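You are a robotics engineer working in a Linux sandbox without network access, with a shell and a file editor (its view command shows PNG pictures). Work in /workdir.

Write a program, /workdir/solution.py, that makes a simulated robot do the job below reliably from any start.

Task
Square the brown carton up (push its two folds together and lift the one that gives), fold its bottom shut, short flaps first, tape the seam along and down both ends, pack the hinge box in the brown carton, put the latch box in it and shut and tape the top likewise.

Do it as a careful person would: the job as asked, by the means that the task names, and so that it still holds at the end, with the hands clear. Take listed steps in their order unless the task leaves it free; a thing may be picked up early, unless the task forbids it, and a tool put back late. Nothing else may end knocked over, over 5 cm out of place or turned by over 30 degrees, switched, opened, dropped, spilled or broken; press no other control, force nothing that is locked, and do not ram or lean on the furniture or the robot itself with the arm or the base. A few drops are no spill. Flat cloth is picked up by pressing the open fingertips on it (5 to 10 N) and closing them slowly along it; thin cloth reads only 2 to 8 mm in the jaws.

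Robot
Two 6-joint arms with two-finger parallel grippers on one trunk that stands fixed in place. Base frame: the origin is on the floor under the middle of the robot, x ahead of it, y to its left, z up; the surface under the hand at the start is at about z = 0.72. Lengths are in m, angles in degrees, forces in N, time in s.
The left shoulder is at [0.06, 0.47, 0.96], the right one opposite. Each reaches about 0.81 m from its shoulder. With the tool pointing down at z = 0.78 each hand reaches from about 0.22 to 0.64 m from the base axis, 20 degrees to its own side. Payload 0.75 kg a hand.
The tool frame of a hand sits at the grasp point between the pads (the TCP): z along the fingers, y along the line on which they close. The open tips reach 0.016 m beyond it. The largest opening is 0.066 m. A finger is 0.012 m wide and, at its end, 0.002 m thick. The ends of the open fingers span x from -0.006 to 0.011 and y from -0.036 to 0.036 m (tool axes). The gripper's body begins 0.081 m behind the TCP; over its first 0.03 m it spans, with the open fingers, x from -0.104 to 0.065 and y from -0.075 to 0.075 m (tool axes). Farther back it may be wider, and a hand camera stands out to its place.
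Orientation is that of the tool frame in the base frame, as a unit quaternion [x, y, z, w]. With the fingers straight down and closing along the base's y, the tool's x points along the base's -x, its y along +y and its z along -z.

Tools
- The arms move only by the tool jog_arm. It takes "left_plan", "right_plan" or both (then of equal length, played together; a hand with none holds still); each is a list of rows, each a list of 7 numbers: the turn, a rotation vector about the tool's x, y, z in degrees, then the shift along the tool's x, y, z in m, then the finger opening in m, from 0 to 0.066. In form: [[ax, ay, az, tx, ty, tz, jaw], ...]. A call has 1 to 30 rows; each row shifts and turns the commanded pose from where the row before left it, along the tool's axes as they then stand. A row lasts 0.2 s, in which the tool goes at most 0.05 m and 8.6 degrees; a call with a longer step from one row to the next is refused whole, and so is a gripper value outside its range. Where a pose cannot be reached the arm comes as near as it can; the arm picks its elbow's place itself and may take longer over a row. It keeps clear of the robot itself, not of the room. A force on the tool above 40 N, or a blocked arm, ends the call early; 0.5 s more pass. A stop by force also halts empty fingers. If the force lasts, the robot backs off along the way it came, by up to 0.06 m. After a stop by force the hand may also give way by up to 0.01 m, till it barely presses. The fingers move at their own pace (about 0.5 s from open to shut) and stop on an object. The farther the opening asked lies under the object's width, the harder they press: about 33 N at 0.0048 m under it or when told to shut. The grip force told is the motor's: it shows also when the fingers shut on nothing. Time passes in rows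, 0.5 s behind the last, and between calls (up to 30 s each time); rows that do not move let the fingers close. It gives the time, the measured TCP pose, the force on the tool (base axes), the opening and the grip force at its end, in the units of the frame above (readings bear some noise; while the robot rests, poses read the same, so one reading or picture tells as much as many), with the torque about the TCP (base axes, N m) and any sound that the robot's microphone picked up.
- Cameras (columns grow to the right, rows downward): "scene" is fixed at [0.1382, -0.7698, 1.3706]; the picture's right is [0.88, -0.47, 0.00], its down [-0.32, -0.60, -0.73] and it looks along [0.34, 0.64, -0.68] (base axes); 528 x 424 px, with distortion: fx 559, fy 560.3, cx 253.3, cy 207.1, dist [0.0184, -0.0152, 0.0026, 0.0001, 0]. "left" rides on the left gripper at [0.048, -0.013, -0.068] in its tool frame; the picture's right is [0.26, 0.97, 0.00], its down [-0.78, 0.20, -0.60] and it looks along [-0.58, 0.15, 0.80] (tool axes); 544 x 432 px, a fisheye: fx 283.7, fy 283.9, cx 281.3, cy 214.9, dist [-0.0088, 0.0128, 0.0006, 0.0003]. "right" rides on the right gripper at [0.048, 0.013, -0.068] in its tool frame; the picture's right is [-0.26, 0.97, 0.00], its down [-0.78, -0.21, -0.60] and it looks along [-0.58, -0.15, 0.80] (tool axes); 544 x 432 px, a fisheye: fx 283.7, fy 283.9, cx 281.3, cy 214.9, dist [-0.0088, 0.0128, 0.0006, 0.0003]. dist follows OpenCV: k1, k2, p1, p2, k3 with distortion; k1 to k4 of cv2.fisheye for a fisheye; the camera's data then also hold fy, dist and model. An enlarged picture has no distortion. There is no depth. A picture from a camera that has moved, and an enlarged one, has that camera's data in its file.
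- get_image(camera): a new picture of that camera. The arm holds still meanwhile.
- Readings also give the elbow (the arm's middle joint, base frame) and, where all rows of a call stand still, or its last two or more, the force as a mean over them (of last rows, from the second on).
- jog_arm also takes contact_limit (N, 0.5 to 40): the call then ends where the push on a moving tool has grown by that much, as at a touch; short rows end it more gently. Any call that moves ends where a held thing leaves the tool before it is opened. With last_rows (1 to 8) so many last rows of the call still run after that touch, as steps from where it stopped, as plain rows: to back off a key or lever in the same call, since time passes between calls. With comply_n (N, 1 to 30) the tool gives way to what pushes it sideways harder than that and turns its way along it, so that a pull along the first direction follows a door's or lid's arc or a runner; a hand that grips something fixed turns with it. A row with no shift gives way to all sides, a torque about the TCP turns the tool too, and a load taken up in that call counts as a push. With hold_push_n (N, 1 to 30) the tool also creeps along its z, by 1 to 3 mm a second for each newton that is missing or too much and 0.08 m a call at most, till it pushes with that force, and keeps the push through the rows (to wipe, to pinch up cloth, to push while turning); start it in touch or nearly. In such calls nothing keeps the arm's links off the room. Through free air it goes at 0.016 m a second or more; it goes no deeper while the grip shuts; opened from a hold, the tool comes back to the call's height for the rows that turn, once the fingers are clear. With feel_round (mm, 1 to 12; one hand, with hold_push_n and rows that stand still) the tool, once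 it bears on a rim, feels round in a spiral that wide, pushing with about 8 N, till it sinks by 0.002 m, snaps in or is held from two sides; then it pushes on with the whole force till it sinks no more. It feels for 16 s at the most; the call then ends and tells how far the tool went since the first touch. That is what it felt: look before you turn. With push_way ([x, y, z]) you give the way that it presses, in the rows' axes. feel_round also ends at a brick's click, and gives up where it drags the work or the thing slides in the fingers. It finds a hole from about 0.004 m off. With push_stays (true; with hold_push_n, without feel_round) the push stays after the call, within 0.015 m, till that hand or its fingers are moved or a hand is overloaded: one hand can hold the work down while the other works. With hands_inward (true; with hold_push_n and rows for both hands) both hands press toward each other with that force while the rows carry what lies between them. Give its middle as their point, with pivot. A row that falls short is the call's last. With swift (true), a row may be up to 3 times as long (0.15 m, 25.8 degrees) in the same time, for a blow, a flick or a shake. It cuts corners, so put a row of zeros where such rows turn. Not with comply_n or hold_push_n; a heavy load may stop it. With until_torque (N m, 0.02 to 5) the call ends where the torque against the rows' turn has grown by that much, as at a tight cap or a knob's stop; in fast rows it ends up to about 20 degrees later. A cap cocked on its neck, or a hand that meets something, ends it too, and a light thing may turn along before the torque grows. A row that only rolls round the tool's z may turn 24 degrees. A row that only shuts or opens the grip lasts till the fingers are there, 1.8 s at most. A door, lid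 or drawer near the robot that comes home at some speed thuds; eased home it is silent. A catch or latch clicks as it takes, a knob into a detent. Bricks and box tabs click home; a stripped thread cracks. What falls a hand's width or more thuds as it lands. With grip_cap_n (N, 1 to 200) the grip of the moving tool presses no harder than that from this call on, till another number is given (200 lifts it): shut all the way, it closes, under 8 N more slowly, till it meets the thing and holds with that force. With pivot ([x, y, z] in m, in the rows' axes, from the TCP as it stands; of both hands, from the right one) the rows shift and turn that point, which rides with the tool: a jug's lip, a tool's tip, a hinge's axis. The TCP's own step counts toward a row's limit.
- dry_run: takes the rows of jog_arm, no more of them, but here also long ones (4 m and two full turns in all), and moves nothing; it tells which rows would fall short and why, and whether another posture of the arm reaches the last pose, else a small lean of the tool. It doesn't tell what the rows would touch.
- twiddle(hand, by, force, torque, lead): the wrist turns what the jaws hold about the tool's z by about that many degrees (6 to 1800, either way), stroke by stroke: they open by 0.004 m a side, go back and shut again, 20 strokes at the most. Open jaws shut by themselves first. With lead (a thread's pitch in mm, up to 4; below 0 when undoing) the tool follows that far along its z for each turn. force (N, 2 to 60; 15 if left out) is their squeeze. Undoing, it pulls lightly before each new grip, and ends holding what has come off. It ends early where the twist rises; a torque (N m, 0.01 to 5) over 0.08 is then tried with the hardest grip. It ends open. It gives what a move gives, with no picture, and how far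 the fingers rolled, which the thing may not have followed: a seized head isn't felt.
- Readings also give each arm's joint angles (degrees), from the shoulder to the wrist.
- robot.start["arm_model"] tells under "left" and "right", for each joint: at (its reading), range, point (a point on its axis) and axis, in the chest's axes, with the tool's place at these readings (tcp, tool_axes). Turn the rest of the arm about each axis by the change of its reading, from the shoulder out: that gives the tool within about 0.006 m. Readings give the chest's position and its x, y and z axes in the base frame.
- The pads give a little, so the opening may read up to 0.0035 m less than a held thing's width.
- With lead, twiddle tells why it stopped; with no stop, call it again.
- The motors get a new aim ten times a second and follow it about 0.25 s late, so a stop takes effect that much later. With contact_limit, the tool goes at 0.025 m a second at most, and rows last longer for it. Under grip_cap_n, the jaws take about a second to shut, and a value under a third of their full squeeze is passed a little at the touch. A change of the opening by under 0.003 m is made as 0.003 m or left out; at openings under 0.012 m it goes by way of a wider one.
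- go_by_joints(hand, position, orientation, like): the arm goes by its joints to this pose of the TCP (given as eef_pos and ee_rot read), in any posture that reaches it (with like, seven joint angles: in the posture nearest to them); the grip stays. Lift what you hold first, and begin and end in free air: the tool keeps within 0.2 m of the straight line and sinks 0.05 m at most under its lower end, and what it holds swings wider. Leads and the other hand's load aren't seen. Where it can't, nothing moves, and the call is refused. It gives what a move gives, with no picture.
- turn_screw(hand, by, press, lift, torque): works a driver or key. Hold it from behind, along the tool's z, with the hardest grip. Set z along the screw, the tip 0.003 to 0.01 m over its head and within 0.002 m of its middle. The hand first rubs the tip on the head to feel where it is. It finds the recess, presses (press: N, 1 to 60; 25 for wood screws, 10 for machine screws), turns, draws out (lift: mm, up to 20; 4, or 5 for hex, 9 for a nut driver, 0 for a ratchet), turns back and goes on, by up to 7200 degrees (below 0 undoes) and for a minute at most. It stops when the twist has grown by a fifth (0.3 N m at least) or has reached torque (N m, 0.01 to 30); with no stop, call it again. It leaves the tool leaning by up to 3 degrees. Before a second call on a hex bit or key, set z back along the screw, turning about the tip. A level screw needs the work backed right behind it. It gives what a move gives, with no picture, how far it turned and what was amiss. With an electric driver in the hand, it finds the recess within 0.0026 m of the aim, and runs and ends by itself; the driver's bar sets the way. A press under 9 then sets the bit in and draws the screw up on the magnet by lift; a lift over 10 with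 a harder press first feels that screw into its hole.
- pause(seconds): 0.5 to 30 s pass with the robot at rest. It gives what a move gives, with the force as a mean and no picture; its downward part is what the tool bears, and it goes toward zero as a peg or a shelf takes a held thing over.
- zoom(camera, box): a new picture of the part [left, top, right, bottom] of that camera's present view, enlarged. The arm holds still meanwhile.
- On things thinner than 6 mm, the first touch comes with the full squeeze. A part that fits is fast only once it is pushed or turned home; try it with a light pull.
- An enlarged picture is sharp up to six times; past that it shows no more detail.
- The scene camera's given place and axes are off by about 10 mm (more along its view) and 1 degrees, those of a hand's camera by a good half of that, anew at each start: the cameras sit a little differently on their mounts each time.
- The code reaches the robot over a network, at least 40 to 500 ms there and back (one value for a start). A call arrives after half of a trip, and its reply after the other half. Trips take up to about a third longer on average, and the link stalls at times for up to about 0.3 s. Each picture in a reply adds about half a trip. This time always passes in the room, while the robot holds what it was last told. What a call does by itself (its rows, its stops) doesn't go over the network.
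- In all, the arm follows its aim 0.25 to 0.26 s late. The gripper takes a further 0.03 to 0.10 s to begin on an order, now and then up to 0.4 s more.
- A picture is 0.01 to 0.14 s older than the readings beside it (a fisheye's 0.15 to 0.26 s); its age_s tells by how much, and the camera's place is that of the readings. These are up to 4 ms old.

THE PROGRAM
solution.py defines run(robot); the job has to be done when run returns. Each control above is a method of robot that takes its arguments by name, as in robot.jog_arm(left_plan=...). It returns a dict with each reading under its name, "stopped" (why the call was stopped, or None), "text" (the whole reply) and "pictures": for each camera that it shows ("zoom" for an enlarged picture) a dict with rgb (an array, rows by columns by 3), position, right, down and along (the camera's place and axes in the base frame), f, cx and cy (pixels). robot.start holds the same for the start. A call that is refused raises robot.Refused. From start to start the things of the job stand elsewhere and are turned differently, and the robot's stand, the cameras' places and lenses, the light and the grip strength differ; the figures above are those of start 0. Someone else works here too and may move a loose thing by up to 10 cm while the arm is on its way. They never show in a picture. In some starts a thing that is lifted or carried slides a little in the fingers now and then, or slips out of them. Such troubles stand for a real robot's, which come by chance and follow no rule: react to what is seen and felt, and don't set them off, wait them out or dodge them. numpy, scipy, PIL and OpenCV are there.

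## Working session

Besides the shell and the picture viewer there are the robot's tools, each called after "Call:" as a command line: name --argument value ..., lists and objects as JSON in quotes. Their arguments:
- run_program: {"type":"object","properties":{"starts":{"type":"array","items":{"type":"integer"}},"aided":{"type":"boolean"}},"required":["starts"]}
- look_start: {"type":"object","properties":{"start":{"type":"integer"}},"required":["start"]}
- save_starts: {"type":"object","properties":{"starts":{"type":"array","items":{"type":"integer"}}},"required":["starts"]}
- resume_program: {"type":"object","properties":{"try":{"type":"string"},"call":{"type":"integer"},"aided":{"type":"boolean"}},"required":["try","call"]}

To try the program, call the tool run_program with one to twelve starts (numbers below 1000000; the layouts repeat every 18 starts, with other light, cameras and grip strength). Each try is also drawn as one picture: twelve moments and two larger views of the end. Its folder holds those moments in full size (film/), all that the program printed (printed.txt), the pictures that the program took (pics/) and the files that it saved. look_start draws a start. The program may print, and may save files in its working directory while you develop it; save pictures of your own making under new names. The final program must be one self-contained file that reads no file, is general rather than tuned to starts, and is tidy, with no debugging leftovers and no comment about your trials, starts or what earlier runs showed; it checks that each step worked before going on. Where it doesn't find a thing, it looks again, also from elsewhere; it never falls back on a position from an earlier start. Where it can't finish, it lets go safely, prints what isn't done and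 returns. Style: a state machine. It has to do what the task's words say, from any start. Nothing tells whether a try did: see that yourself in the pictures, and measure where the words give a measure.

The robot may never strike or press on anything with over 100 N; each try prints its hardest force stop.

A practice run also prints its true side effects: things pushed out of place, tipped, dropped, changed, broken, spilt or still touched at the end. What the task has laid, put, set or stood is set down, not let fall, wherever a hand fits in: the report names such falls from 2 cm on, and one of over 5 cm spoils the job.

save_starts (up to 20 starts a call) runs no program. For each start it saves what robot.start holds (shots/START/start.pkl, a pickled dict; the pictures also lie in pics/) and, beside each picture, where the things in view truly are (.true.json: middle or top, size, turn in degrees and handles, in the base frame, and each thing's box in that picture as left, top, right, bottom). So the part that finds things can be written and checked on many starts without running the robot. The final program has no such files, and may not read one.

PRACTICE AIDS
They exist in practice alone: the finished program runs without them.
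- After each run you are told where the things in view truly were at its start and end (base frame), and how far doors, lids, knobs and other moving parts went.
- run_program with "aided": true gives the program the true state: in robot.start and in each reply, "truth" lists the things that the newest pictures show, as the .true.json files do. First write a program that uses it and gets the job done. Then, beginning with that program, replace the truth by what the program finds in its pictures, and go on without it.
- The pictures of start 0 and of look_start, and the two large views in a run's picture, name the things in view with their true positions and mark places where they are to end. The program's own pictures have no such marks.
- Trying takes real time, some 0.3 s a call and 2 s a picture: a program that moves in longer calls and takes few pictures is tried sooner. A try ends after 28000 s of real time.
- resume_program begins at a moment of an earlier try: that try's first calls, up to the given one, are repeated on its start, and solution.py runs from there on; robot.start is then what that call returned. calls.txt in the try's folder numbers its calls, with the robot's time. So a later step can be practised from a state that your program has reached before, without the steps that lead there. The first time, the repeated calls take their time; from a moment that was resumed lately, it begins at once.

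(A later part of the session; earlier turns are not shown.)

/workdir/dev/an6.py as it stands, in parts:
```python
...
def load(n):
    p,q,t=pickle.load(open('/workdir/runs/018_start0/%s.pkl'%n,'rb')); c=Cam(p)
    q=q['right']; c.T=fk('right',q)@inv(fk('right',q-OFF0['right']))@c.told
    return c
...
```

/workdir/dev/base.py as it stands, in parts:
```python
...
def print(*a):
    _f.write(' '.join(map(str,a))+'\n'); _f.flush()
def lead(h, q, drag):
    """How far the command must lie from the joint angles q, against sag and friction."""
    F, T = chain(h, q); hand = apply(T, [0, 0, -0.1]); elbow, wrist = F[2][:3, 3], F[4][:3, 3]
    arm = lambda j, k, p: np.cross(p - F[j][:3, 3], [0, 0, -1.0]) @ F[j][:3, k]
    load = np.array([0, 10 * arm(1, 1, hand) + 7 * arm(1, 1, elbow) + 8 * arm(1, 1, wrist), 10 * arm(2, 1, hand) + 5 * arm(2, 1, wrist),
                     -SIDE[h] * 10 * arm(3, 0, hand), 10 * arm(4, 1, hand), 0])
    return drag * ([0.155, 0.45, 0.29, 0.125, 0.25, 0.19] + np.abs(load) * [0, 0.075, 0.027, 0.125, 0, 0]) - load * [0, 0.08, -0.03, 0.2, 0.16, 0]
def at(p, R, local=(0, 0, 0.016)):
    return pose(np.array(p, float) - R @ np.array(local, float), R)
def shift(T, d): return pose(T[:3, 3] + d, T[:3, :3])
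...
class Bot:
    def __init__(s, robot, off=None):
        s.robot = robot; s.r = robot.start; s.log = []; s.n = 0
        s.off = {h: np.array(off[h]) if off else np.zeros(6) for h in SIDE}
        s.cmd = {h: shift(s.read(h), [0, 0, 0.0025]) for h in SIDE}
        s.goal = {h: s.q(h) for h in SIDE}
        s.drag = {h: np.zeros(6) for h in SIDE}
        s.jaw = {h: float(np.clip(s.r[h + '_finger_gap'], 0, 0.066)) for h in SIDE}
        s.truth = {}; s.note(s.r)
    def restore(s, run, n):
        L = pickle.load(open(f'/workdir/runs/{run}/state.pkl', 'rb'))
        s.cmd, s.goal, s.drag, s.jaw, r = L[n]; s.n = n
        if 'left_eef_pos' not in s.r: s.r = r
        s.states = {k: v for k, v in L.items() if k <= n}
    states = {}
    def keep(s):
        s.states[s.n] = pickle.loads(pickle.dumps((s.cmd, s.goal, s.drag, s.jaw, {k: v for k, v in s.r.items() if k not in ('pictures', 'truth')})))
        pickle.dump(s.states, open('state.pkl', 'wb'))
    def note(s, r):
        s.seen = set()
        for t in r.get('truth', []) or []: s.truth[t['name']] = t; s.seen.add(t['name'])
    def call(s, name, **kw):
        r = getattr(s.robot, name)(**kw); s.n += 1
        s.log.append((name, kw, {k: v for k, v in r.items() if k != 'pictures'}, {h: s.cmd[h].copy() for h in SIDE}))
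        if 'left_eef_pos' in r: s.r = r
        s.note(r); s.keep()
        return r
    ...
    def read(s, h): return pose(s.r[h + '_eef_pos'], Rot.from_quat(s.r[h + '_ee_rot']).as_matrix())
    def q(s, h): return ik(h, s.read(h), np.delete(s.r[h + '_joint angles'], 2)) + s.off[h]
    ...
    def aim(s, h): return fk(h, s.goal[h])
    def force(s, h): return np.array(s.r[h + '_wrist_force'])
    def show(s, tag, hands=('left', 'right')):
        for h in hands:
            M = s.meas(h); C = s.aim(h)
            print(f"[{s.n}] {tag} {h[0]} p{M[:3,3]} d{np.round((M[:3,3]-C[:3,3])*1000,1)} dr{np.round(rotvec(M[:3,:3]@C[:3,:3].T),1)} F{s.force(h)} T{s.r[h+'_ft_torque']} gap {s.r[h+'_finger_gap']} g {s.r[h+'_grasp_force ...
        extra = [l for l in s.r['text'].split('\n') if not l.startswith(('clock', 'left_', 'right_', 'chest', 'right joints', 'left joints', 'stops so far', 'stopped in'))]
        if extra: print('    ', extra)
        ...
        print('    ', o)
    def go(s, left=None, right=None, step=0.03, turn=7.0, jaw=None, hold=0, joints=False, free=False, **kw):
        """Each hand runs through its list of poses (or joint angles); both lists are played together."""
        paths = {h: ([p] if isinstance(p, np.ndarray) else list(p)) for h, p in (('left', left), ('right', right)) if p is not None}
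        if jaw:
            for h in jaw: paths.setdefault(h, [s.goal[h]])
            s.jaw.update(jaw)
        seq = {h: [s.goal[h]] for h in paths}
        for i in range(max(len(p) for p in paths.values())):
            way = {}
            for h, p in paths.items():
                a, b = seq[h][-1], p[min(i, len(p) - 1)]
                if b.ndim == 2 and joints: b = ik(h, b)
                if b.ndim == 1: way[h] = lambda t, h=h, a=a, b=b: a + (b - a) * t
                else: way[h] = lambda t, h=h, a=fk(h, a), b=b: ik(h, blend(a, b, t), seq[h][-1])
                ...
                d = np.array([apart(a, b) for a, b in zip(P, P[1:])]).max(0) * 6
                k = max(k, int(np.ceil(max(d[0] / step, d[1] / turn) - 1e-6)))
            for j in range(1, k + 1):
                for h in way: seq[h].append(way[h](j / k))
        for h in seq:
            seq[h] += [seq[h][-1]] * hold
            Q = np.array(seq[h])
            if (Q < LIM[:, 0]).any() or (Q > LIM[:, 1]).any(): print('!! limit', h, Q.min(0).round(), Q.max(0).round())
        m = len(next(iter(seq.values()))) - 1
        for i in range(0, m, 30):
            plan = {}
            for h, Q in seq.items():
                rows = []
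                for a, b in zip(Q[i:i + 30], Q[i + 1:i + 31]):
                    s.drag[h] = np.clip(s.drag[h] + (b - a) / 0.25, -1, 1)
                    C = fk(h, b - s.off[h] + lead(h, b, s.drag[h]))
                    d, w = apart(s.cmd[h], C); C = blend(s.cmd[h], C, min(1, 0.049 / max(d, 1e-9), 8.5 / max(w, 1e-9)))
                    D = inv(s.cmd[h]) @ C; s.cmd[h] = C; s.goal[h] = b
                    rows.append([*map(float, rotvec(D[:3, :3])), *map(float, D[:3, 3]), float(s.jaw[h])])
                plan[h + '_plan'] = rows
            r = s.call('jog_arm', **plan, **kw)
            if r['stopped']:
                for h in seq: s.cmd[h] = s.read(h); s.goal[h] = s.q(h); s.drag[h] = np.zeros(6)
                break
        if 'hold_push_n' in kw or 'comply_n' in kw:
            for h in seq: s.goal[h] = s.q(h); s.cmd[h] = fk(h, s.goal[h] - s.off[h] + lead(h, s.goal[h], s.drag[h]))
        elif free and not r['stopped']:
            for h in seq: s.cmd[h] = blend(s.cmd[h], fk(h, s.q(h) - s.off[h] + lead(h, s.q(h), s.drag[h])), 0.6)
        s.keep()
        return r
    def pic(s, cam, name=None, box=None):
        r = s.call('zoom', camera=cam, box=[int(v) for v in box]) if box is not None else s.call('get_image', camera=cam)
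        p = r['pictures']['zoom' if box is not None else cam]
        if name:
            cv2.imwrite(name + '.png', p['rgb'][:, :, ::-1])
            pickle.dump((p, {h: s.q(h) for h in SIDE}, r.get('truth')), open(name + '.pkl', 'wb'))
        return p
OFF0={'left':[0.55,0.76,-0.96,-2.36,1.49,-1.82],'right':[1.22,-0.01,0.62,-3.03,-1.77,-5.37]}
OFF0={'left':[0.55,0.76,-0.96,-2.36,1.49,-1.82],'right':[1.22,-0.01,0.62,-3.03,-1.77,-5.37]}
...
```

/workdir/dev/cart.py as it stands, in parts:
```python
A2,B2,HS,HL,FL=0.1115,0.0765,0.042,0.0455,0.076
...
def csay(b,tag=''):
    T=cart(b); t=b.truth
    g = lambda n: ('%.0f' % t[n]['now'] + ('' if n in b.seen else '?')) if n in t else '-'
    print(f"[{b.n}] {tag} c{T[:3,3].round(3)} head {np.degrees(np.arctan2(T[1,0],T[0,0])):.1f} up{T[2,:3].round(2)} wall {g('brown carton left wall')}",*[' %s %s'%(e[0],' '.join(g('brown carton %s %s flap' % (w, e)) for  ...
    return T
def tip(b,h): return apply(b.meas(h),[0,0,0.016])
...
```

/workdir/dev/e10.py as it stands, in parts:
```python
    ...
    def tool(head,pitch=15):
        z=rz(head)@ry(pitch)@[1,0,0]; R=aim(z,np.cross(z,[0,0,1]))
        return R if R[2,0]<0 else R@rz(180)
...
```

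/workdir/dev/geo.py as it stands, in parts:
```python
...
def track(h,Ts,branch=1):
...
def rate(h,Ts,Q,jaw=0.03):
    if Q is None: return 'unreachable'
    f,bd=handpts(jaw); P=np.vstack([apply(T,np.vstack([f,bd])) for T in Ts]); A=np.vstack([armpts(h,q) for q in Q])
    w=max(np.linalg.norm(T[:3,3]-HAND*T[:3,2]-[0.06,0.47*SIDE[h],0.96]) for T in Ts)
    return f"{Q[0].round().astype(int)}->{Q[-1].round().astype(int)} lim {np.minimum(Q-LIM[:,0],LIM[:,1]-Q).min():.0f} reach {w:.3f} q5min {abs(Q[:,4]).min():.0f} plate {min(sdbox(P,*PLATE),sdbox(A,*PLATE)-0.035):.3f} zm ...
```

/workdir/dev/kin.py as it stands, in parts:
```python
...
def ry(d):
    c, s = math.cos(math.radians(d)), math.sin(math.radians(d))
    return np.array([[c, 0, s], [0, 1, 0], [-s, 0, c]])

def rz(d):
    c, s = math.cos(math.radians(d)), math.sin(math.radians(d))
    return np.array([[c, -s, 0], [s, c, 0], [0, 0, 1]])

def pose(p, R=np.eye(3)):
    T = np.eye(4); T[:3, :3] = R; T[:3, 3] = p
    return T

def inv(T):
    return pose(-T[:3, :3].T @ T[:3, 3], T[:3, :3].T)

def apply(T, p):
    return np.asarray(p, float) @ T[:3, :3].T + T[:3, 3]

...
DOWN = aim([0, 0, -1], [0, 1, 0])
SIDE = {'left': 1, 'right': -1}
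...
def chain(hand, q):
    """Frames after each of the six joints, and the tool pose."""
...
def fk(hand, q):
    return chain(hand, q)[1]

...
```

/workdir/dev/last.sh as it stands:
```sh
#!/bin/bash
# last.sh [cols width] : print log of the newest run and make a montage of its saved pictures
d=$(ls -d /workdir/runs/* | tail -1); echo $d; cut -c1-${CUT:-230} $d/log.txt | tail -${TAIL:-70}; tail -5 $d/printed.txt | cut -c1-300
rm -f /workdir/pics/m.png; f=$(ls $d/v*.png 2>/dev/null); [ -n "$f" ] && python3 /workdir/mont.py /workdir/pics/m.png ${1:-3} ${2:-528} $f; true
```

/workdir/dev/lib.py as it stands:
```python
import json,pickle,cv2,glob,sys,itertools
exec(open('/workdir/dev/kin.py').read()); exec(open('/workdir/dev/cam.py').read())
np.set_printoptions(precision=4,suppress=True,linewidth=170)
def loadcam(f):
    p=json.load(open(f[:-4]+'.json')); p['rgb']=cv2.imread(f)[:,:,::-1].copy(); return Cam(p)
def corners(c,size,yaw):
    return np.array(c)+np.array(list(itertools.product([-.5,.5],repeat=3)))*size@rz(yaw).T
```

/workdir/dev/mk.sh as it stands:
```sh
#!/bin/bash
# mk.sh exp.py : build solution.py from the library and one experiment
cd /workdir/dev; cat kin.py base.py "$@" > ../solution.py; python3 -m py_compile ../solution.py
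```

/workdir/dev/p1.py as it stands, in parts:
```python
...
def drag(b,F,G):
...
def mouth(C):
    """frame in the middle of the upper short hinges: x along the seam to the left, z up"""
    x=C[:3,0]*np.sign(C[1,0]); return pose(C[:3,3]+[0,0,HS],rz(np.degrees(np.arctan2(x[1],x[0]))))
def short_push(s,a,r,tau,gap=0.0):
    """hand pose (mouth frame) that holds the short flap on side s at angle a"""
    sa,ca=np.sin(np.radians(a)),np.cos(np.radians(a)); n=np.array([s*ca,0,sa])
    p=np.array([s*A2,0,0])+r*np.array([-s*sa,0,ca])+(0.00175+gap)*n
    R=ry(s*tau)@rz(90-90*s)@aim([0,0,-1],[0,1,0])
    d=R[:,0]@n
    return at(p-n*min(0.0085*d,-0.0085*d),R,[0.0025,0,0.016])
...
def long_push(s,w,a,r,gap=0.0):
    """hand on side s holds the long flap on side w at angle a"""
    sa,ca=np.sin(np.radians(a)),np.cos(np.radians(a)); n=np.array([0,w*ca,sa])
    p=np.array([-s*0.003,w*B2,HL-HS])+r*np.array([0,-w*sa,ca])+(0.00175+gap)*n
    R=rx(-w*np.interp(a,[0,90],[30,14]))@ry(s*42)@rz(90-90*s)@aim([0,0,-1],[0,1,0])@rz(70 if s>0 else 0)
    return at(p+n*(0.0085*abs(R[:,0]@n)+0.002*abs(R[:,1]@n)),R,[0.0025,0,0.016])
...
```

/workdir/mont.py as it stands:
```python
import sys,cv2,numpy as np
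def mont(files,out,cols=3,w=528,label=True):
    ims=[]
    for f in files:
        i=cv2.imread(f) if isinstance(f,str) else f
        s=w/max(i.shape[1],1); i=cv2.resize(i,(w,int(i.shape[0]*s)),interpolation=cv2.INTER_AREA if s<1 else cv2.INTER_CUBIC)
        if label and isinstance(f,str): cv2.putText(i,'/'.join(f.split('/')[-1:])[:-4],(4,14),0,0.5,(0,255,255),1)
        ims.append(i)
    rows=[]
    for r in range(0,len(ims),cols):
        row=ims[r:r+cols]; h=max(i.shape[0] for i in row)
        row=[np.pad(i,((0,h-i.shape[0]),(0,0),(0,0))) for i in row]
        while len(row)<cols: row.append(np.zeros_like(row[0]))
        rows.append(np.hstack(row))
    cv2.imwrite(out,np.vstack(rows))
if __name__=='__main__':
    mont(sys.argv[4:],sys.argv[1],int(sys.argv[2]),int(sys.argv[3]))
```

```bash
cd /workdir; ls runs | tail -8; ls runs/040_start0; cat dev/an4.py dev/an5.py dev/lay.py; python3 -c "
import json
print(json.dumps(json.load(open('shots/0/pics/000_scene.true.json')),indent=0)[:200])"; ls shots/0 shots/0/pics
```

```text
033_start0
034_start0
035_start0
036_start0
037_start0
038_start0
039_start0
040_start0
calls.txt
film
film.png
log.txt
pics
printed.txt
solution.py
state.pkl
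v1.pkl
v1.png
v2.pkl
v2.png
v4.pkl
v4.png
v5.pkl
v5.png
from lib import *
from scipy.optimize import least_squares
from scipy.ndimage import map_coordinates
def sample(poly,ds=0.008,closed=True):
    P=[];D=[]
    n=len(poly)
    for i in range(n if closed else n-1):
        a,b=np.array(poly[i]),np.array(poly[(i+1)%n]); l=np.linalg.norm(b-a)
        if l<0.012: continue
        k=int(l/ds)
        for t in (np.arange(k)+.5)/k: P.append(a+(b-a)*t); D.append((b-a)/l)
    return np.array(P),np.array(D)
def flat(c,yaw,g=np.zeros(8)):
    # top face outline, counter-clockwise from above; local x along yaw(-90 => -y), y=+x world
    zl,zm,zr=0.7275,0.7325,0.7325
    xl,xm,xr=-0.11-g[0],0.04,0.26+g[1]; s,l=0.118+g[2],0.1215+g[3]; i1,i2=0.003+g[4],0.003+g[5]
    poly=[(xl,-.042,zl),(xl+i1,-.042,zl),(xl+i1,-s,zl),(xm-.003,-s,zm),(xm+.003,-l,zm),(xr-i2,-l,zr),(xr-i2,-.045,zr),(xr,-.045,zr),(xr,.045,zr),(xr-i2,.045,zr),(xr-i2,l,zr),(xm+.003,l,zm),(xm-.003,s,zm),(xl+i1,s,zl),(xl+i1,.042,zl),(xl,.042,zl)]
    return np.array(poly)@rz(yaw).T+[c[0],c[1],0]
def search(img,cam,T,P,D,r,ok=None):
    u=cam.pix(P,T); t=cam.pix(P+D*1e-3,T)-u; t/=np.linalg.norm(t,axis=1,keepdims=True); n=np.c_[-t[:,1],t[:,0]]  # outward
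    s=np.arange(-r-1,r+1.01,0.5); X=u[:,None]+n[:,None]*s[None,:,None]
    v=map_coordinates(img,[X[...,1],X[...,0]],order=1,cval=np.nan)
    g=np.nan_to_num(v[:,:-4]-v[:,4:]); ss=s[2:-2]
    k=np.argmax(g*(1-0.3*abs(ss)/r),1); i=np.arange(len(u)); k=np.clip(k,1,len(ss)-2)
    a,b,c=g[i,k-1],g[i,k],g[i,k+1]; d=ss[k]+0.25*np.clip((a-c)/np.minimum(a-2*b+c,-1e-6),-1,1)
    tgt=u+n*d[:,None]; good=b>25
    if ok is not None: good&=map_coordinates(ok,[tgt[:,1],tgt[:,0]],order=0,cval=0)>0
    return good,tgt,n
def boxtop(t):
    l,w,h=t['size']; return np.array([(-l/2,-w/2,h/2),(l/2,-w/2,h/2),(l/2,w/2,h/2),(-l/2,w/2,h/2)])@rz(t['yaw']).T+t['centre']
def boxsil(t,o):
    from scipy.spatial import ConvexHull
    C=corners(t['centre'],t['size'],t['yaw']); z=unit(np.array(t['centre'])-o); x=unit(np.cross(z,[.3,.5,.1])); y=np.cross(x,z)
    q=(C-o); q=np.c_[q@x,q@y]/(q@z)[:,None]; return C[ConvexHull(q).vertices]
if __name__=='__main__':
  out={}; vis=[]
  for run in sys.argv[1:]:
    L=pickle.load(open(f'../runs/{run}/log.pkl','rb')); tr={}
    for n,kw,r,c in L:
        for t in r['truth']: tr[t['name']]=t
    for h in SIDE:
        fs=sorted(glob.glob(f'../runs/{run}/pics/*_{h}.png'))[1:]
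        A=np.array([cv2.imread(f).astype(np.float32) for f in fs]); yel=(A[...,2]-A[...,0]).max(0)
        ok=cv2.erode(((yel>38)|(A.mean(3).max(0)>200)).astype(np.uint8),np.ones((7,7),np.uint8))
        R=[]
        for n,kw,r,c in L:
            if 'left_eef_pos' in r: last=r
            if n=='get_image' and kw['camera']==h: R.append((last,c[h]))
        res=[]
        for f,(r,c) in zip(fs,R):
            cam=loadcam(f); rgb=cam.rgb.astype(np.float32)
            img=cv2.GaussianBlur(rgb[...,0]*0.5+rgb[...,1]*0.5,(0,0),0.6); mx=cv2.GaussianBlur(rgb.max(2),(0,0),0.6)
            ym=cv2.GaussianBlur(((rgb[...,0]-rgb[...,2]>40)&(rgb[...,1]>110)).astype(np.float32),(0,0),2)
            ct=tr['brown carton']; poly=flat(ct['centre'],ct['yaw']); P,D=sample(poly)
            N=np.cross(D,[0,0,1]); best=(-1e9,None)
            for a in np.arange(-8,8.1,1):
                for b in np.arange(-8,8.1,1):
                    T=cam.told@pose([0,0,0],rx(a)@ry(b)); ui=cam.pix(P-N*0.008,T); uo=cam.pix(P+N*0.008,T)
                    sc=(map_coordinates(ym,ui.T[::-1],order=1)-map_coordinates(ym,uo.T[::-1],order=1)).sum()
                    if sc>best[0]: best=(sc,T)
            T=best[1]
            for it,rad in enumerate((12,8,5,3,3,2)):
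                sets=[(img,P,D)]
                if it>=2: sets+=[(mx,*sample(boxsil(tr[k],T[:3,3]),0.006)) for k in('hinge box','latch box')]
                PP=[];TT=[];NN=[]
                for im,p,d in sets:
                    g,tg,nn=search(im,cam,T,p,d,rad,ok); PP.append(p[g]);TT.append(tg[g]);NN.append(nn[g])
                PP,TT,NN=map(np.vstack,(PP,TT,NN))
                fun=lambda x:np.r_[((cam.pix(PP,nudge(T,x*[1e-3,1e-3,1e-3,1,1,1]))-TT)*NN).sum(1),x[:3]*0.02,x[3:]*0.05]
                o=least_squares(fun,np.zeros(6),loss='cauchy',f_scale=max(0.4,rad/5)); T=nudge(T,o.x*[1e-3,1e-3,1e-3,1,1,1])
            cov=np.linalg.inv(o.jac.T@o.jac); sd=np.sqrt(np.diag(cov))
            M=pose(r[h+'_eef_pos'],Rot.from_quat(r[h+'_ee_rot']).as_matrix())
            res.append(dict(T=T,told=cam.told,M=M,q=np.delete(r[h+'_joint angles'],2),qc=ik(h,c),H=o.jac.T@o.jac,f=f,PP=PP,TT=TT,NN=NN))
            print(run,f[-13:],len(PP),np.median(abs(o.fun)).round(2),((T[:3,3]-cam.told[:3,3])*1e3).round(1),rotvec(T[:3,:3]@cam.told[:3,:3].T).round(1),'sd',sd.round(1),file=open('/tmp/an4.txt','a'))
            v=cam.rgb[:,:,::-1].copy()
            for u in cam.pix(PP,T): cv2.circle(v,tuple(map(int,u.round())),1,(0,0,255),-1)
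            vis.append(v)
        out[run,h]=res
  pickle.dump(out,open('poses.pkl','wb'))
  sys.path.append('..'); from mont import mont
  mont(vis[::11],'../pics/m.png',4,480)
from lib import *
from scipy.optimize import least_squares
D=pickle.load(open(sys.argv[1] if len(sys.argv)>1 else 'poses.pkl','rb'))
MASS=[(1,0.80,[0.02,0,0.206]),(2,0.32,[0.106,0,0]),(3,0.41,[0.051,0,0]),(4,0.115,[0.047,0,0.01]),(5,0.65,[0.0,0,0.01])]
AX=lambda h:[np.array(a) for a in ([0,0,-SIDE[h]],[0,1,0],[0,1,0],[-SIDE[h],0,0],[0,1,0],[-SIDE[h],0,0])]
def grav(h,q):
    F,_=chain(h,q); t=np.zeros(6)
    for j in range(6):
        a=F[j][:3,:3]@AX(h)[j]
        for k,m,c in MASS:
            if k>=j: t[j]+=a@np.cross(apply(F[k],c)-F[j][:3,3],[0,0,-9.81*m])
    return t
for (run,h),res in D.items():
    res=[r for r in res if len(r['PP'])>70]
    for r in res:
        r['q']=ik(h,r['M']); r['g']=grav(h,r['q']); r['C']=inv(r['M'])@r['told']; r['s']=np.sign(r['qc']-r['q'])
        w,v=np.linalg.eigh(r['H']); r['W']=(v/np.sqrt(1/w+0.0)).T
    def pred(x,r,mode):
        q=r['q'].copy(); W=np.eye(4)
        if 'o' in mode: q=q+x[6:12]
        if 'f' in mode: q=q+x[12:18]*r['g']
        if 'b' in mode: q=q+x[18:24]*np.where(abs(r['g'])>0.03,np.sign(r['g']),0)
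        if 's' in mode: q=q+x[24:30]*r['s']
        if 'w' in mode: W=nudge(pose([0.06,0.47*SIDE[h],0.83]),x[30:36]*[1e-3,1e-3,1e-3,1,1,1])@pose([-0.06,-0.47*SIDE[h],-0.83])
        return W@fk(h,q)@pose(x[:3]*1e-3,Rot.from_rotvec(x[3:6],degrees=True).as_matrix())@r['C']
    def err(x,r,mode):
        T=pred(x,r,mode); return np.r_[(T[:3,3]-r['T'][:3,3])*1e3,rotvec(T[:3,:3]@r['T'][:3,:3].T)]
    print(run,h,len(res))
    for mode in ('','o','of','ob','os','ow','ofbsw'):
        fun=lambda x:np.r_[np.concatenate([r['W']@err(x,r,mode) for r in res]),x*0.05]
        o=least_squares(fun,np.zeros(36),loss='soft_l1',f_scale=3,max_nfev=25)
        E=np.array([err(o.x,r,mode) for r in res])
        print('  %-6s'%mode,'cost %.0f'%o.cost,'mad',np.median(abs(E),0).round(2),'tool',o.x[:6].round(1),*[k+str(o.x[i:i+6].round(2)) for k,i in zip('ofbsw',(6,12,18,24,30)) if k in mode])
import json,glob,numpy as np,cv2
from lib import *
L={}
for s in range(18):
    d={}
    for f in glob.glob(f'/workdir/shots/{s}/pics/*.true.json'):
        j=json.load(open(f)); j=j if isinstance(j,list) else j.get('things',j)
        for t in j: d[t['name']]=t
    L[s]=d
if __name__=='__main__':
    S=400; im=np.full((3*330,6*320,3),255,np.uint8)
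    for s,d in L.items():
        o=np.array([s%6*320+130,s//6*330+320])
        px=lambda P: (o+np.stack([-P[...,1]*S*0.62,-P[...,0]*S*0.62*1.0],-1)).astype(np.int32)
        def rect(c,yaw,a,b,col): cv2.polylines(im,[px(apply(pose([c[0],c[1],0],rz(yaw)),np.array([[a,b,0],[a,-b,0],[-a,-b,0],[-a,b,0]])/2))],True,col,1)
        out=f'{s}: '
        for n,t in d.items():
            if 'carton' in n and n!='brown carton': continue
            if n=='brown carton':
                c=apply(pose(t['centre'],rz(t['yaw'])),[0.075,0,0]); rect(c,t['yaw'],0.37,0.243,(0,100,200)); out+=f"C({c[0]:.2f},{c[1]:.2f},{t['yaw']:.0f}) "
            elif 'size' in t and 'yaw' in t:
                rect(t['centre'],t['yaw'],t['size'][0],t['size'][1],(200,0,0) if 'hinge' in n else (0,180,180) if 'latch' in n else (0,0,255) if 'gun' in n else (100,100,100)); c=t['centre']; out+=f"{n[:7]}({c[0]:.2f},{c[1]:.2f},{t['yaw']:.0f}) "
        for y in (0.47,-0.47): cv2.circle(im,tuple(px(np.array([0.06,y]))),10,(0,0,0))
        cv2.line(im,tuple(px(np.array([0.19,0.5]))),tuple(px(np.array([0.19,-0.7]))),(0,0,0))
        cv2.putText(im,str(s),tuple(o-[100,250]),0,0.6,(0,0,0)); print(out)
    cv2.imwrite('/workdir/pics/m.png',im)
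{
"time_s": 0.0,
"things": [
{
"name": "brown carton",
"centre": [
0.32,
-0.135,
0.722
],
"size": [
0.22,
0.091,
0.004
],
"yaw": -90.0,
"tilt": 0,
"foot_top_z": [
0.72,
0.723
]
},
{
"name": "hinge box
shots/0:
pics
start.pkl

shots/0/pics:
000_left.json
000_left.png
000_left.true.json
000_right.json
000_right.png
000_right.true.json
000_scene.json
000_scene.png
000_scene.true.json
```

View /workdir/start0/pics/000_scene.png

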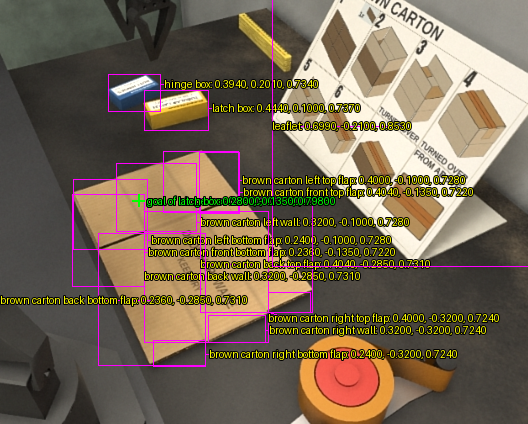

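```bash
cd /workdir; dev/last.sh 2 528; cat runs/040_start0/calls.txt | cut -c1-120 | tail -40
```

```text
/workdir/runs/040_start0
[42] lying c[ 0.41  -0.029  0.799] head 88.7 up[0. 1. 0.] wall 90  b 0 -0 0 0  t 0 -0 - 0 FL [ 1. -1. -7.] FR [ 8.  5. -5.]  
[44] pre r p[ 0.2627 -0.0828  0.9564] d[-1.5 -3.7 -3.2] dr[-0.9 -0.6 -0.2] F[0.  0.5 3.8] T[0.04, -0.22, -0.23] gap 0.0603 g 0.1 q[  84.   12.  133. -113.   60.   63.] 
[45] in c[ 0.41  -0.029  0.799] head 88.7 up[0. 1. 0.] wall 90  b 0 -0 0 0  t 0 -0 - 0 FL [ 5. -3. -2.] FR [-3. -7.  5.]  
[46] shut c[ 0.409 -0.029  0.801] head 88.4 up[ 0.    1.   -0.04] wall 90  b 0 -0 0 -8  t 0 -0 - 0 FL [ 6. -1. -2.] FR [ 0.  5. -0.]  
[46] shut r p[ 0.3165 -0.0485  0.8897] d[1.3 1.7 2.6] dr[-0.2 -0.6  0.3] F[ 0.1  4.7 -0.2] T[-0.09, -0.15, 0.02] gap 0.0026 g 33.1 q[  75.   28.  124. -126.   60.   74.] 
[47] 1 c[ 0.398 -0.031  0.83 ] head 88.1 up[ 0.01  0.95 -0.31] wall 89  b 0 -0 0 -2  t 0 -0 - 0 FL [ 5. -2. -3.] FR [-1.  0. -9.]  
   want [ 0.409  -0.0297  0.8364] [ 0.0021  0.9848 -0.1734]
[48] 3 c[ 0.38  -0.047  0.881] head 94.6 up[-0.01  0.5  -0.86] wall 88  b 0 -0 0 -1  t 0 -0 - 0 FL [ 5. -2. -2.] FR [-8. -8. -3.]  
   want [ 0.3958 -0.0441  0.8815] [ 0.0013  0.643  -0.7659]
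[50] 7 c[ 0.357 -0.081  0.865] head 112.0 up[-0.02 -0.16 -0.99] wall 88  b 0 -0 0 -2  t 0 -0 1 0 FL [ 4. -3. -2.] FR [-18. -12.  -5.]  
   want [ 0.3648 -0.0776  0.8595] [ 0.      0.0002 -1.    ]
[51] 11 c[ 0.327 -0.115  0.864] head 128.3 up[-0.02 -0.15 -0.99] wall 88  b 0 -0 0 -2  t 0 -0 1 0 FL [ 4. -1. -3.] FR [ 8.  5. -4.]  
   want [ 0.335  -0.11    0.8595] [ 0.      0.0002 -1.    ]
[52] 13 c[ 0.331 -0.112  0.846] head 129.2 up[-0.01 -0.05 -1.  ] wall 88  b 0 -0 0 2  t 0 -0 1 2 FL [ 4. -2. -2.] FR [13.  9.  2.]  
   want [ 0.335  -0.11    0.8425] [ 0.      0.0002 -1.    ]
[53] open c[ 0.328 -0.116  0.841] head 129.0 up[-0. -0. -1.] wall 87  b 0 -0 0 1  t 0 -0 2 1 FL [ 4. -2. -1.] FR [12.  9.  1.]  
[55] out c[ 0.328 -0.116  0.841] head 129.0 up[-0. -0. -1.] wall 87  b 0 -0 0 1  t 0 -0 2 1 FL [ 4. -2. -2.] FR [ 2.  1. -6.]  
[57] standing c[ 0.328 -0.116  0.841] head 129.0 up[-0. -0. -1.] wall 87  b 0 -0 0 1  t 0 -0 2 1 FL [ 4. -1. -2.] FR [13.  6.  1.]  
[59] pre l p[0.2325 0.0039 0.9414] d[ 0.   1.2 -1.5] dr[ 0.6 -0.4  0.3] F[-0.8  0.1  5.6] T[0.2, 0.0, 0.22] gap 0.0 g 26.0 q[  77.   11.  112.  -51.   24. -113.] 
[59] pre r p[ 0.4232 -0.2318  0.9415] d[-0.8  2.4 -1.4] dr[0.7 0.6 0.5] F[0.9 0.9 4. ] T[0.11, 0.26, 0.14] gap 0.0 g 23.6 q[16. 28. 84. 41. 90. 58.] 
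[60] short 90 c[ 0.328 -0.116  0.841] head 129.0 up[-0. -0. -1.] wall 87  b 75 78 -0 -0  t 0 -0 2 1 FL [-5. 12.  6.] FR [ 2.  1. 10.]  
      [75.6  3.4  8.5] [77.8  0.   1.8] [-76.5  -0.8   6.8] [-77.8  -0.    1.8]
[61] short 120 c[ 0.329 -0.115  0.841] head 129.0 up[-0. -0. -1.] wall 87  b 102 108 -0 -0  t 0 -0 1 2 FL [-4. 10.  5.] FR [5. 4. 5.]  
      [77.   1.1 -9.2] [ 80.7   0.  -15.8] [-78.3  -0.6 -13. ] [-80.7  -0.  -15.8]
[62] short 140 c[ 0.328 -0.114  0.841] head 128.3 up[-0. -0. -1.] wall 87  b 110 128 0 -1  t 0 -0 1 2 FL [-2.  7.  7.] FR [11.  3.  4.]  
      [ 77.5   0.6 -16. ] [ 85.1   0.  -28.8] [-86.4  -0.6 -22.2] [-85.1  -0.  -28.8]
[63] short 165 c[ 0.325 -0.113  0.841] head 127.4 up[-0. -0. -1.] wall 86  b 131 142 -0 -1  t 0 -0 0 2 FL [-1.  5.  7.] FR [ 6.  6. 10.]  
      [ 89.5  -0.8 -27.6] [ 98.9   0.  -40.4] [-90.2  -1.  -26.6] [-98.9  -0.  -40.4]
[64] back c[ 0.325 -0.113  0.841] head 126.9 up[-0. -0. -1.] wall 87  b 80 79 -1 -1  t 0 -0 1 1 FL [  4. -14.  -2.] FR [-2. -1. -4.]  
[65] off c[ 0.325 -0.113  0.841] head 126.9 up[-0. -0. -1.] wall 87  b 71 76 -1 -1  t 0 -0 1 1 FL [ 3. -9. -4.] FR [ 1.  0. -6.]  
[66] standing c[ 0.325 -0.113  0.841] head 126.9 up[-0. -0. -1.] wall 87  b 71 76 -1 -1  t 0 -0 1 1 FL [ 3. -9. -4.] FR [ 1.  0. -6.]  
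[68] pre l p[ 0.412  -0.0357  0.9487] d[-1.6  0.4 -3.3] dr[ 0.2  0.3 -0.3] F[-7.7 10.3  0.8] T[0.06, 0.25, -0.23] gap 0.0 g 25.6 q[47. 31. 80. 50. 36. 83.] 
[68] pre r p[ 0.2426 -0.1883  0.9525] d[-1.1 -2.1 -0.7] dr[-0.2 -0.1 -0.2] F[ 1.7 -1.6  5. ] T[-0.01, 0.14, 0.22] gap 0.0 g 23.1 q[ 33. -10. 138.  66.  49.  30.] 
[69] long 25 c[ 0.335 -0.106  0.841] head 125.1 up[ 0. -0. -1.] wall 90  b 71 76 9 8  t 0 -0 -4 6 FL [15.  2.  2.] FR [-16. -17.   9.]  
      [ -4.8 -28.7   2.7] [-0.4  3.3  3.4]
[70] long 55 c[ 0.354 -0.096  0.84 ] head 122.2 up[-0.   -0.02 -1.  ] wall 90  b 71 76 10 7  t -0 1 -3 17 FL [ 6. -3.  1.] FR [3. 2. 5.] stopped in row 7 (right hand): the force on the tool passed  
      [-0.  0.  0.] [-0.  0. -0.]
[71]  c[ 0.354 -0.096  0.84 ] head 122.2 up[-0.   -0.02 -1.  ] wall 90  b 71 76 10 7  t -0 1 -3 16 FL [ 6. -3.  1.] FR [3. 2. 5.] stopped in row 7 (right hand): the force on the tool passed  
32 64.1 s jog_arm
33 67.1 s jog_arm
34 71.0 s jog_arm
35 72.1 s jog_arm
36 73.2 s jog_arm
37 74.1 s jog_arm
38 77.8 s pause
39 83.1 s jog_arm
40 83.3 s get_image
41 83.7 s get_image
42 85.7 s jog_arm
43 92.4 s jog_arm
44 93.5 s jog_arm
45 96.1 s jog_arm
46 97.8 s jog_arm
47 99.3 s jog_arm
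48 102.4 s jog_arm
49 102.7 s get_image
50 105.9 s jog_arm
51 107.8 s jog_arm
52 109.3 s jog_arm
53 111.0 s jog_arm
54 112.7 s jog_arm
55 112.9 s get_image
56 114.6 s jog_arm
57 114.8 s get_image
58 121.6 s jog_arm
59 124.0 s jog_arm
60 127.5 s jog_arm
61 129.1 s jog_arm
62 130.4 s jog_arm
63 132.2 s jog_arm
64 134.5 s jog_arm
65 136.0 s jog_arm
66 136.2 s get_image
67 143.3 s jog_arm
68 147.8 s jog_arm
69 150.2 s jog_arm
70 152.4 s jog_arm
71 152.6 s get_image
```

View /workdir/pics/m.png

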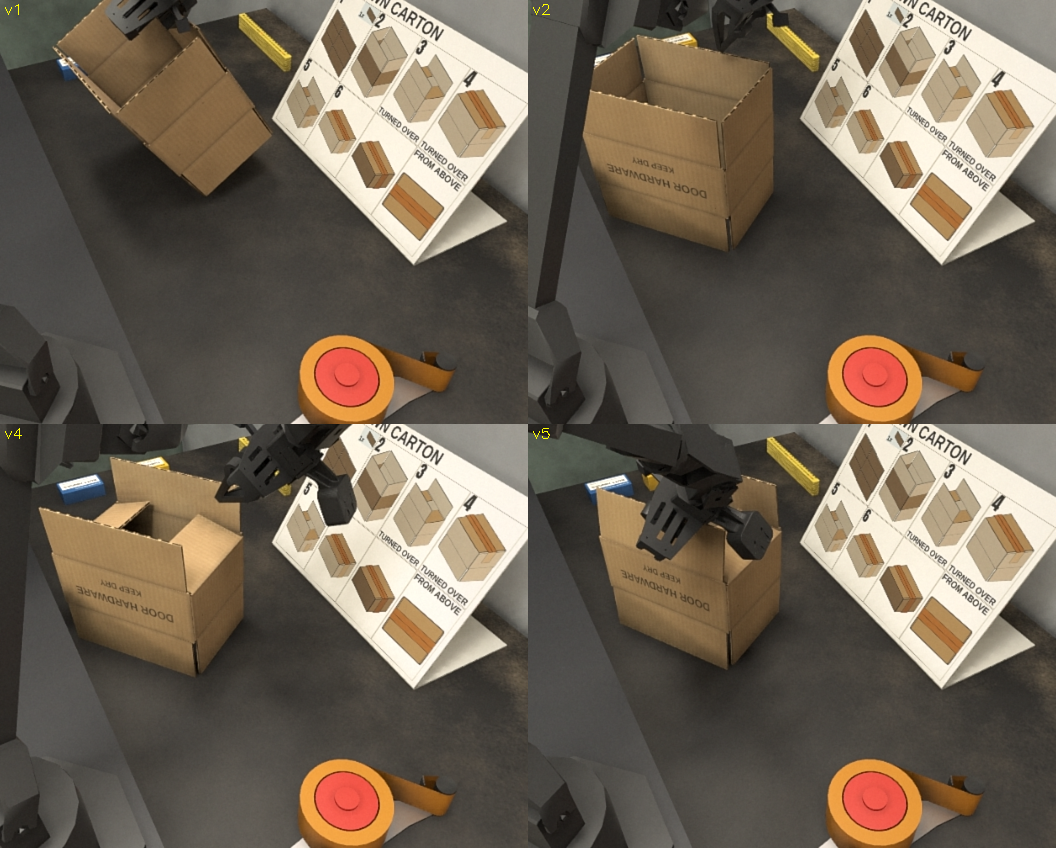

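```bash
cd /workdir/dev; python3 - <<'E'
s=open('base.py').read()
s=s.replace("def at(p, R,","""GIVE = np.array([0.21, 0.45, 0.2, 0.3, 0.3, 0.3])
def give(h, q, force, local=(0, 0, 0.016)):
    \"\"\"How far the soft joints give way when the tool pushes with that force.\"\"\"
    F, T = chain(h, q); p = apply(T, local); s = SIDE[h]
    axes = [-s * F[0][:3, 2], F[1][:3, 1], F[2][:3, 1], -s * F[3][:3, 0], F[4][:3, 1], -s * F[5][:3, 0]]
    return GIVE * [np.cross(p - f[:3, 3], force) @ a for f, a in zip(F, axes)]
def at(p, R,""",1)
s=s.replace("s.truth = {}; s.note(s.r)","s.load = {h: np.zeros(3) for h in SIDE}; s.tool = {h: (0, 0, 0.016) for h in SIDE}\n        s.truth = {}; s.note(s.r)")
s=s.replace("joints=False, free=False, **kw):","joints=False, free=False, push=None, **kw):")
s=s.replace("""        if jaw:
            for h in jaw:""","""        for h in push or {}: paths.setdefault(h, [s.goal[h]])
        if jaw:
            for h in jaw:""")
s=s.replace("""        m = len(next(iter(seq.values()))) - 1
""","""        m = len(next(iter(seq.values()))) - 1
        load0 = dict(s.load); s.load.update({h: np.array(f, float) for h, f in (push or {}).items()})
""")
s=s.replace("""                for a, b in zip(Q[i:i + 30], Q[i + 1:i + 31]):
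""","""                for j, (a, b) in enumerate(zip(Q[i:i + 30], Q[i + 1:i + 31])):
                    F = load0[h] + (s.load[h] - load0[h]) * min(1, (i + j + 1) / (m - hold))
""")
s=s.replace("C = fk(h, b - s.off[h] + lead(h, b, s.drag[h]))\n                    d, w","C = fk(h, b - s.off[h] + lead(h, b, s.drag[h]) + give(h, b, F, s.tool[h]))\n                    d, w")
s=s.replace("s.goal[h] = s.q(h); s.drag[h] = np.zeros(6)\n","s.goal[h] = s.q(h); s.drag[h] = np.zeros(6); s.load[h] = np.zeros(3)\n")
s=s.replace("s.cmd, s.goal, s.drag, s.jaw, r = L[n]; s.n = n","s.cmd, s.goal, s.drag, s.jaw, r = L[n][:5]; s.n = n\n        if len(L[n]) > 5: s.load, s.tool, s.memo = L[n][5:]")
s=s.replace("if k not in ('pictures', 'truth')})))","if k not in ('pictures', 'truth')}, s.load, s.tool, s.memo)))")
s=s.replace("    states = {}\n","    states = {}; memo = {}\n")
open('base.py','w').write(s)
E
cat > p2.py <<'E'
def lean(s,tau): return ry(s*tau)@rz(90-90*s)@DOWN
def lag(b,M): return [((apply(inv(M),tip(b,h))-apply(inv(M)@b.aim(h),[0,0,0.016]))*1000).round(1) for h in SIDE]
def spread_push(s,a,r=0.055):
    w=-s; sa,ca=np.sin(np.radians(a)),np.cos(np.radians(a)); n=np.array([0,-w*ca,sa])
    return at(np.array([0,w*B2,HL-HS])+r*np.array([0,w*sa,ca])+0.004*n,lean(s,26),[0.0025,0,0.016]),-n
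def spread(b,M,top):
    P=lambda s,a: M@spread_push(s,a)[0]
    b.go(left=[shift(P(1,-20),[0,0,0.07]),P(1,-20)],right=[shift(P(-1,-20),[0,0,0.07]),P(-1,-20)],joints=True,jaw={'left':0,'right':0},free=True); csay(b,'in')
    A=np.linspace(-10,top,7)
    b.go(left=[P(1,a) for a in A],right=[P(-1,a) for a in A],step=0.01,push={h:M[:3,:3]@spread_push(s,top)[1]*6 for h,s in SIDE.items()}); csay(b,'spread'); print(*lag(b,M))
    b.call('pause',seconds=4); csay(b,'held')
    b.go(**{h:[P(s,top*0.4),shift(P(s,top*0.3),[0,0,0.06])] for h,s in SIDE.items()},push={h:[0,0,0] for h in SIDE},step=0.02); csay(b,'off')
def shorts(b,M):
    tau=lambda a: np.interp(a,[0,90,120,143],[40,32,24,17]); r=lambda a: 0.056
    P=lambda s,a,gap=0: M@short_push(s,a,r(a),tau(a),gap)
    N=lambda s,a: -M[:3,:3]@[s*np.cos(np.radians(a)),0,np.sin(np.radians(a))]
    both=lambda A,F,**k: b.go(left=[P(1,a) for a in A],right=[P(-1,a) for a in A],push={h:N(s,A[-1])*F for h,s in SIDE.items()},**k)
    b.go(**{h:[shift(P(s,0,0.03),[0,0,0.07]),P(s,0,0.02)] for h,s in SIDE.items()},joints=True,jaw={'left':0,'right':0},free=True); b.show('pre')
    both(np.linspace(0,90,7),6,step=0.01); csay(b,'short 90'); print(*lag(b,M))
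    both(np.linspace(100,145,4),13,step=0.008); csay(b,'short 145'); print(*lag(b,M))
    b.call('pause',seconds=5); csay(b,'held'); print(*lag(b,M))
    both(np.linspace(130,75,4),0,step=0.012); csay(b,'back')
    b.go(left=shift(b.aim('left'),M[:3,:3]@[0.04,0,0.09]),right=shift(b.aim('right'),M[:3,:3]@[-0.04,0,0.09])); csay(b,'off')
def longs(b,M,a0):
    r=lambda a: np.interp(a,[0,90],[0.062,0.05])
    P=lambda s,a,gap=0: M@long_push(s,-s,a,r(a),gap)
    N=lambda s,a: -M[:3,:3]@[0,-s*np.cos(np.radians(a)),np.sin(np.radians(a))]
    both=lambda A,F,**k: b.go(left=[P(1,a) for a in A],right=[P(-1,a) for a in A],push={h:N(s,A[-1])*F for h,s in SIDE.items()},**k)
    b.go(**{h:[shift(P(s,a0,0.012),[0,0,0.07]),P(s,a0,0.012)] for h,s in SIDE.items()},joints=True,jaw={'left':0,'right':0},free=True); b.show('pre')
    for a,F in ((25,5),(60,8),(91,11)):
        both(np.linspace(a0,a,2+int((a-a0)/15))[1:],F,step=0.008); csay(b,'long %g'%a); a0=a; print(*lag(b,M))
        if b.r['stopped']: return
    b.pic('scene','v3'); b.call('pause',seconds=5)
    both(np.linspace(80,35,4),0,step=0.01); csay(b,'back')
    b.go(left=shift(b.aim('left'),M[:3,:3]@[0.06,0,0.05]),right=shift(b.aim('right'),M[:3,:3]@[-0.06,0,0.05])); csay(b,'off')
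E
cat > x1.py <<'E'
def run(robot):
    b=Bot(robot,OFF0); b.restore('040_start0',57); b.pic('scene')
    spread(b,mouth(csay(b,'standing')),50); b.pic('scene','v1')
    shorts(b,mouth(csay(b,'standing'))); b.pic('scene','v2'); 
    longs(b,mouth(csay(b,'standing')),-28); b.pic('scene','v5'); csay(b)
E
./mk.sh cart.py p1.py p2.py x1.py
cat > x3.py <<'E'
from geo import *
exec(open('p1.py').read()); exec(open('p2.py').read())
M=pose([0.328,-0.116,0.8835],rz(129))
for h,s in SIDE.items():
    for name,Ts in (('spread',[shift(M@spread_push(s,-20)[0],[0,0,0.07])]+[M@spread_push(s,a)[0] for a in (-20,0,25,50,75)]),
       ('short',[shift(M@short_push(s,0,0.056,40,0.03),[0,0,0.07])]+[M@short_push(s,a,0.056,t) for a,t in ((0,40),(90,32),(120,24),(145,17))]),
       ('long',[shift(M@long_push(s,-s,-28,0.062,0.012),[0,0,0.07])]+[M@long_push(s,-s,a,0.06) for a in (-28,0,45,90)])):
        print(h,name,rate(h,Ts,track(h,Ts),0))
E
python3 x3.py
```

```text
left spread [  62   41   38   -5   75 -168]->[  54   39   63   -2   53 -176] lim -1 reach 0.589 q5min 53 plate 0.179 zmin 0.901
left short [  77    4  102  -26   40 -140]->[  69   38   73   -7   53 -159] lim 16 reach 0.521 q5min 30 plate 0.079 zmin 0.841
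left long [45 27 74 41 42 94]->[ 63  35  80   6  22 123] lim 35 reach 0.516 q5min 22 plate 0.128 zmin 0.889
right spread [40  4 96 26 80 87]->[ 41  -2 125  30  60  76] lim 46 reach 0.447 q5min 60 plate 0.095 zmin 0.901
right short [16 23 75 37 98 67]->[35 24 98 20 61 76] lim 28 reach 0.515 q5min 61 plate 0.189 zmin 0.841
right long [ 30 -19 133  56  60  42]->[ 33  16 112  54  58  47] lim 40 reach 0.388 q5min 52 plate 0.129 zmin 0.889
```

```bash
cd /workdir/dev; sed -i 's/lean(s,26),/lean(s,27)@rz(-20 if s>0 else 0),/' p2.py; ./mk.sh cart.py p1.py p2.py x1.py; python3 x3.py | head -1
```

```text
left spread [  63   40   41   -5   73 -148]->[  55   38   64   -2   51 -155] lim 20 reach 0.586 q5min 51 plate 0.173 zmin 0.901
```

Call:
resume_program --try "040_start0" --call 57 --aided true

```text
start 0: the program ran to its end; ended at 180 s after 24 calls; force stops 0; side effects: none; picture: runs/041_start0/film.png
truly, at the start (base frame, m): brown carton middle [0.32, -0.135, 0.722], turned -90.0 degrees; hinge box middle [0.394, 0.201, 0.734], turned -170.0 degrees; brown carton inside top [0.28, -0.135, 0.798], turned -90.0 degrees; latch box middle [0.444, 0.1, 0.737], turned 175.0 degrees; brown carton left wall middle [0.32, -0.1, 0.728], turned to 2.0 degrees (shut 90.0, open 0.0); brown carton left top flap middle [0.4, -0.1, 0.728], turned to 0.0 degrees (shut 90.0, open 0.0); brown carton left bottom flap middle [0.24, -0.1, 0.728], turned to 0.0 degrees (shut 90.0, open 0.0); brown carton front top flap middle [0.404, -0.135, 0.722], turned to 0.0 degrees (shut 90.0, open 0.0); brown carton front bottom flap middle [0.236, -0.135, 0.722], turned to 0.0 degrees (shut 90.0, open 0.0); brown carton back wall middle [0.32, -0.285, 0.731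], turned to 178.0 degrees (shut 90.0, open 0.0); brown carton back top flap middle [0.404, -0.285, 0.731], turned to 0.0 degrees (shut 90.0, open 0.0); brown carton back bottom flap middle [0.236, -0.285, 0.731], turned to 0.0 degrees (shut 90.0, open 0.0); brown carton right wall middle [0.32, -0.32, 0.724], turned to 2.0 degrees (shut 90.0, open 0.0); brown carton right top flap middle [0.4, -0.32, 0.724], turned to -0.0 degrees (shut 90.0, open 0.0); brown carton right bottom flap middle [0.24, -0.32, 0.724], turned to -0.0 degrees (shut 90.0, open 0.0); leaflet middle [0.699, -0.21, 0.853], turned -90.0 degrees
truly, at the end (base frame, m): brown carton middle [0.266, -0.163, 0.841], turned -54.0 degrees; hinge box middle [0.33, 0.357, 0.734], turned -180.0 degrees; brown carton inside top [0.328, -0.118, 0.881], turned -54.0 degrees; latch box middle [0.468, 0.355, 0.737], turned -180.0 degrees; brown carton back bottom flap middle [0.365, -0.09, 0.91], turned to 52.7 degrees (shut 90.0, open 0.0); brown carton front bottom flap middle [0.29, -0.145, 0.91], turned to 52.5 degrees (shut 90.0, open 0.0); brown carton left bottom flap middle [0.284, -0.058, 0.885], turned to 87.5 degrees (shut 90.0, open 0.0); brown carton right bottom flap middle [0.371, -0.177, 0.885], turned to 87.5 degrees (shut 90.0, open 0.0); brown carton back wall middle [0.389, -0.072, 0.841], turned to 89.6 degrees (shut 90.0, open 0.0); brown carton left wall middle [0.262, -0.027, 0.841], turned to 90.4 degrees (shut 90.0, open 0.0); brown carton right wall middle [0.393, -0.208, 0.841], turned to 90.4 degrees (shut 90.0, open 0.0); brown carton left top flap middle [0.262, -0.027, 0.762], turned to 0.0 degrees (shut 90.0, open 0.0); brown carton back top flap middle [0.389, -0.072, 0.758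], turned to 0.1 degrees (shut 90.0, open 0.0); brown carton right top flap middle [0.393, -0.208, 0.762], turned to -0.0 degrees (shut 90.0, open 0.0); brown carton front top flap middle [0.267, -0.162, 0.758], turned to 1.9 degrees (shut 90.0, open 0.0); leaflet middle [0.699, -0.21, 0.853], turned -90.0 degrees
truly, parts that move: brown carton left wall turns from 90 (shut) to 0 (open) degrees: 2 at the start, 2 to 98.3 on the way, 90.4 at the end; brown carton left top flap turns from 90 (shut) to 0 (open) degrees: 0 at the start, 0 to 0 on the way, 0 at the end; brown carton left bottom flap turns from 90 (shut) to 0 (open) degrees: 0 at the start, 0 to 144 on the way, 87.5 at the end; brown carton front top flap turns from 90 (shut) to 0 (open) degrees: 0 at the start, -0.3 to 2.8 on the way, 1.9 at the end; brown carton front bottom flap turns from 90 (shut) to 0 (open) degrees: 0 at the start, -46.8 to 90.8 on the way, 52.5 at the end; brown carton back wall turns from 90 (shut) to 0 (open) degrees: 178 at the start, 81.7 to 178 on the way, 89.6 at the end; brown carton back top flap turns from 90 (shut) to 0 (open) degrees: 0 at the start, -0.1 to 1.6 on the way, 0.1 at the end; brown carton back bottom flap turns from 90 (shut) to 0 (open) degrees: 0 at the start, -44.3 to 90.8 on the way, 52.7 at the end
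```

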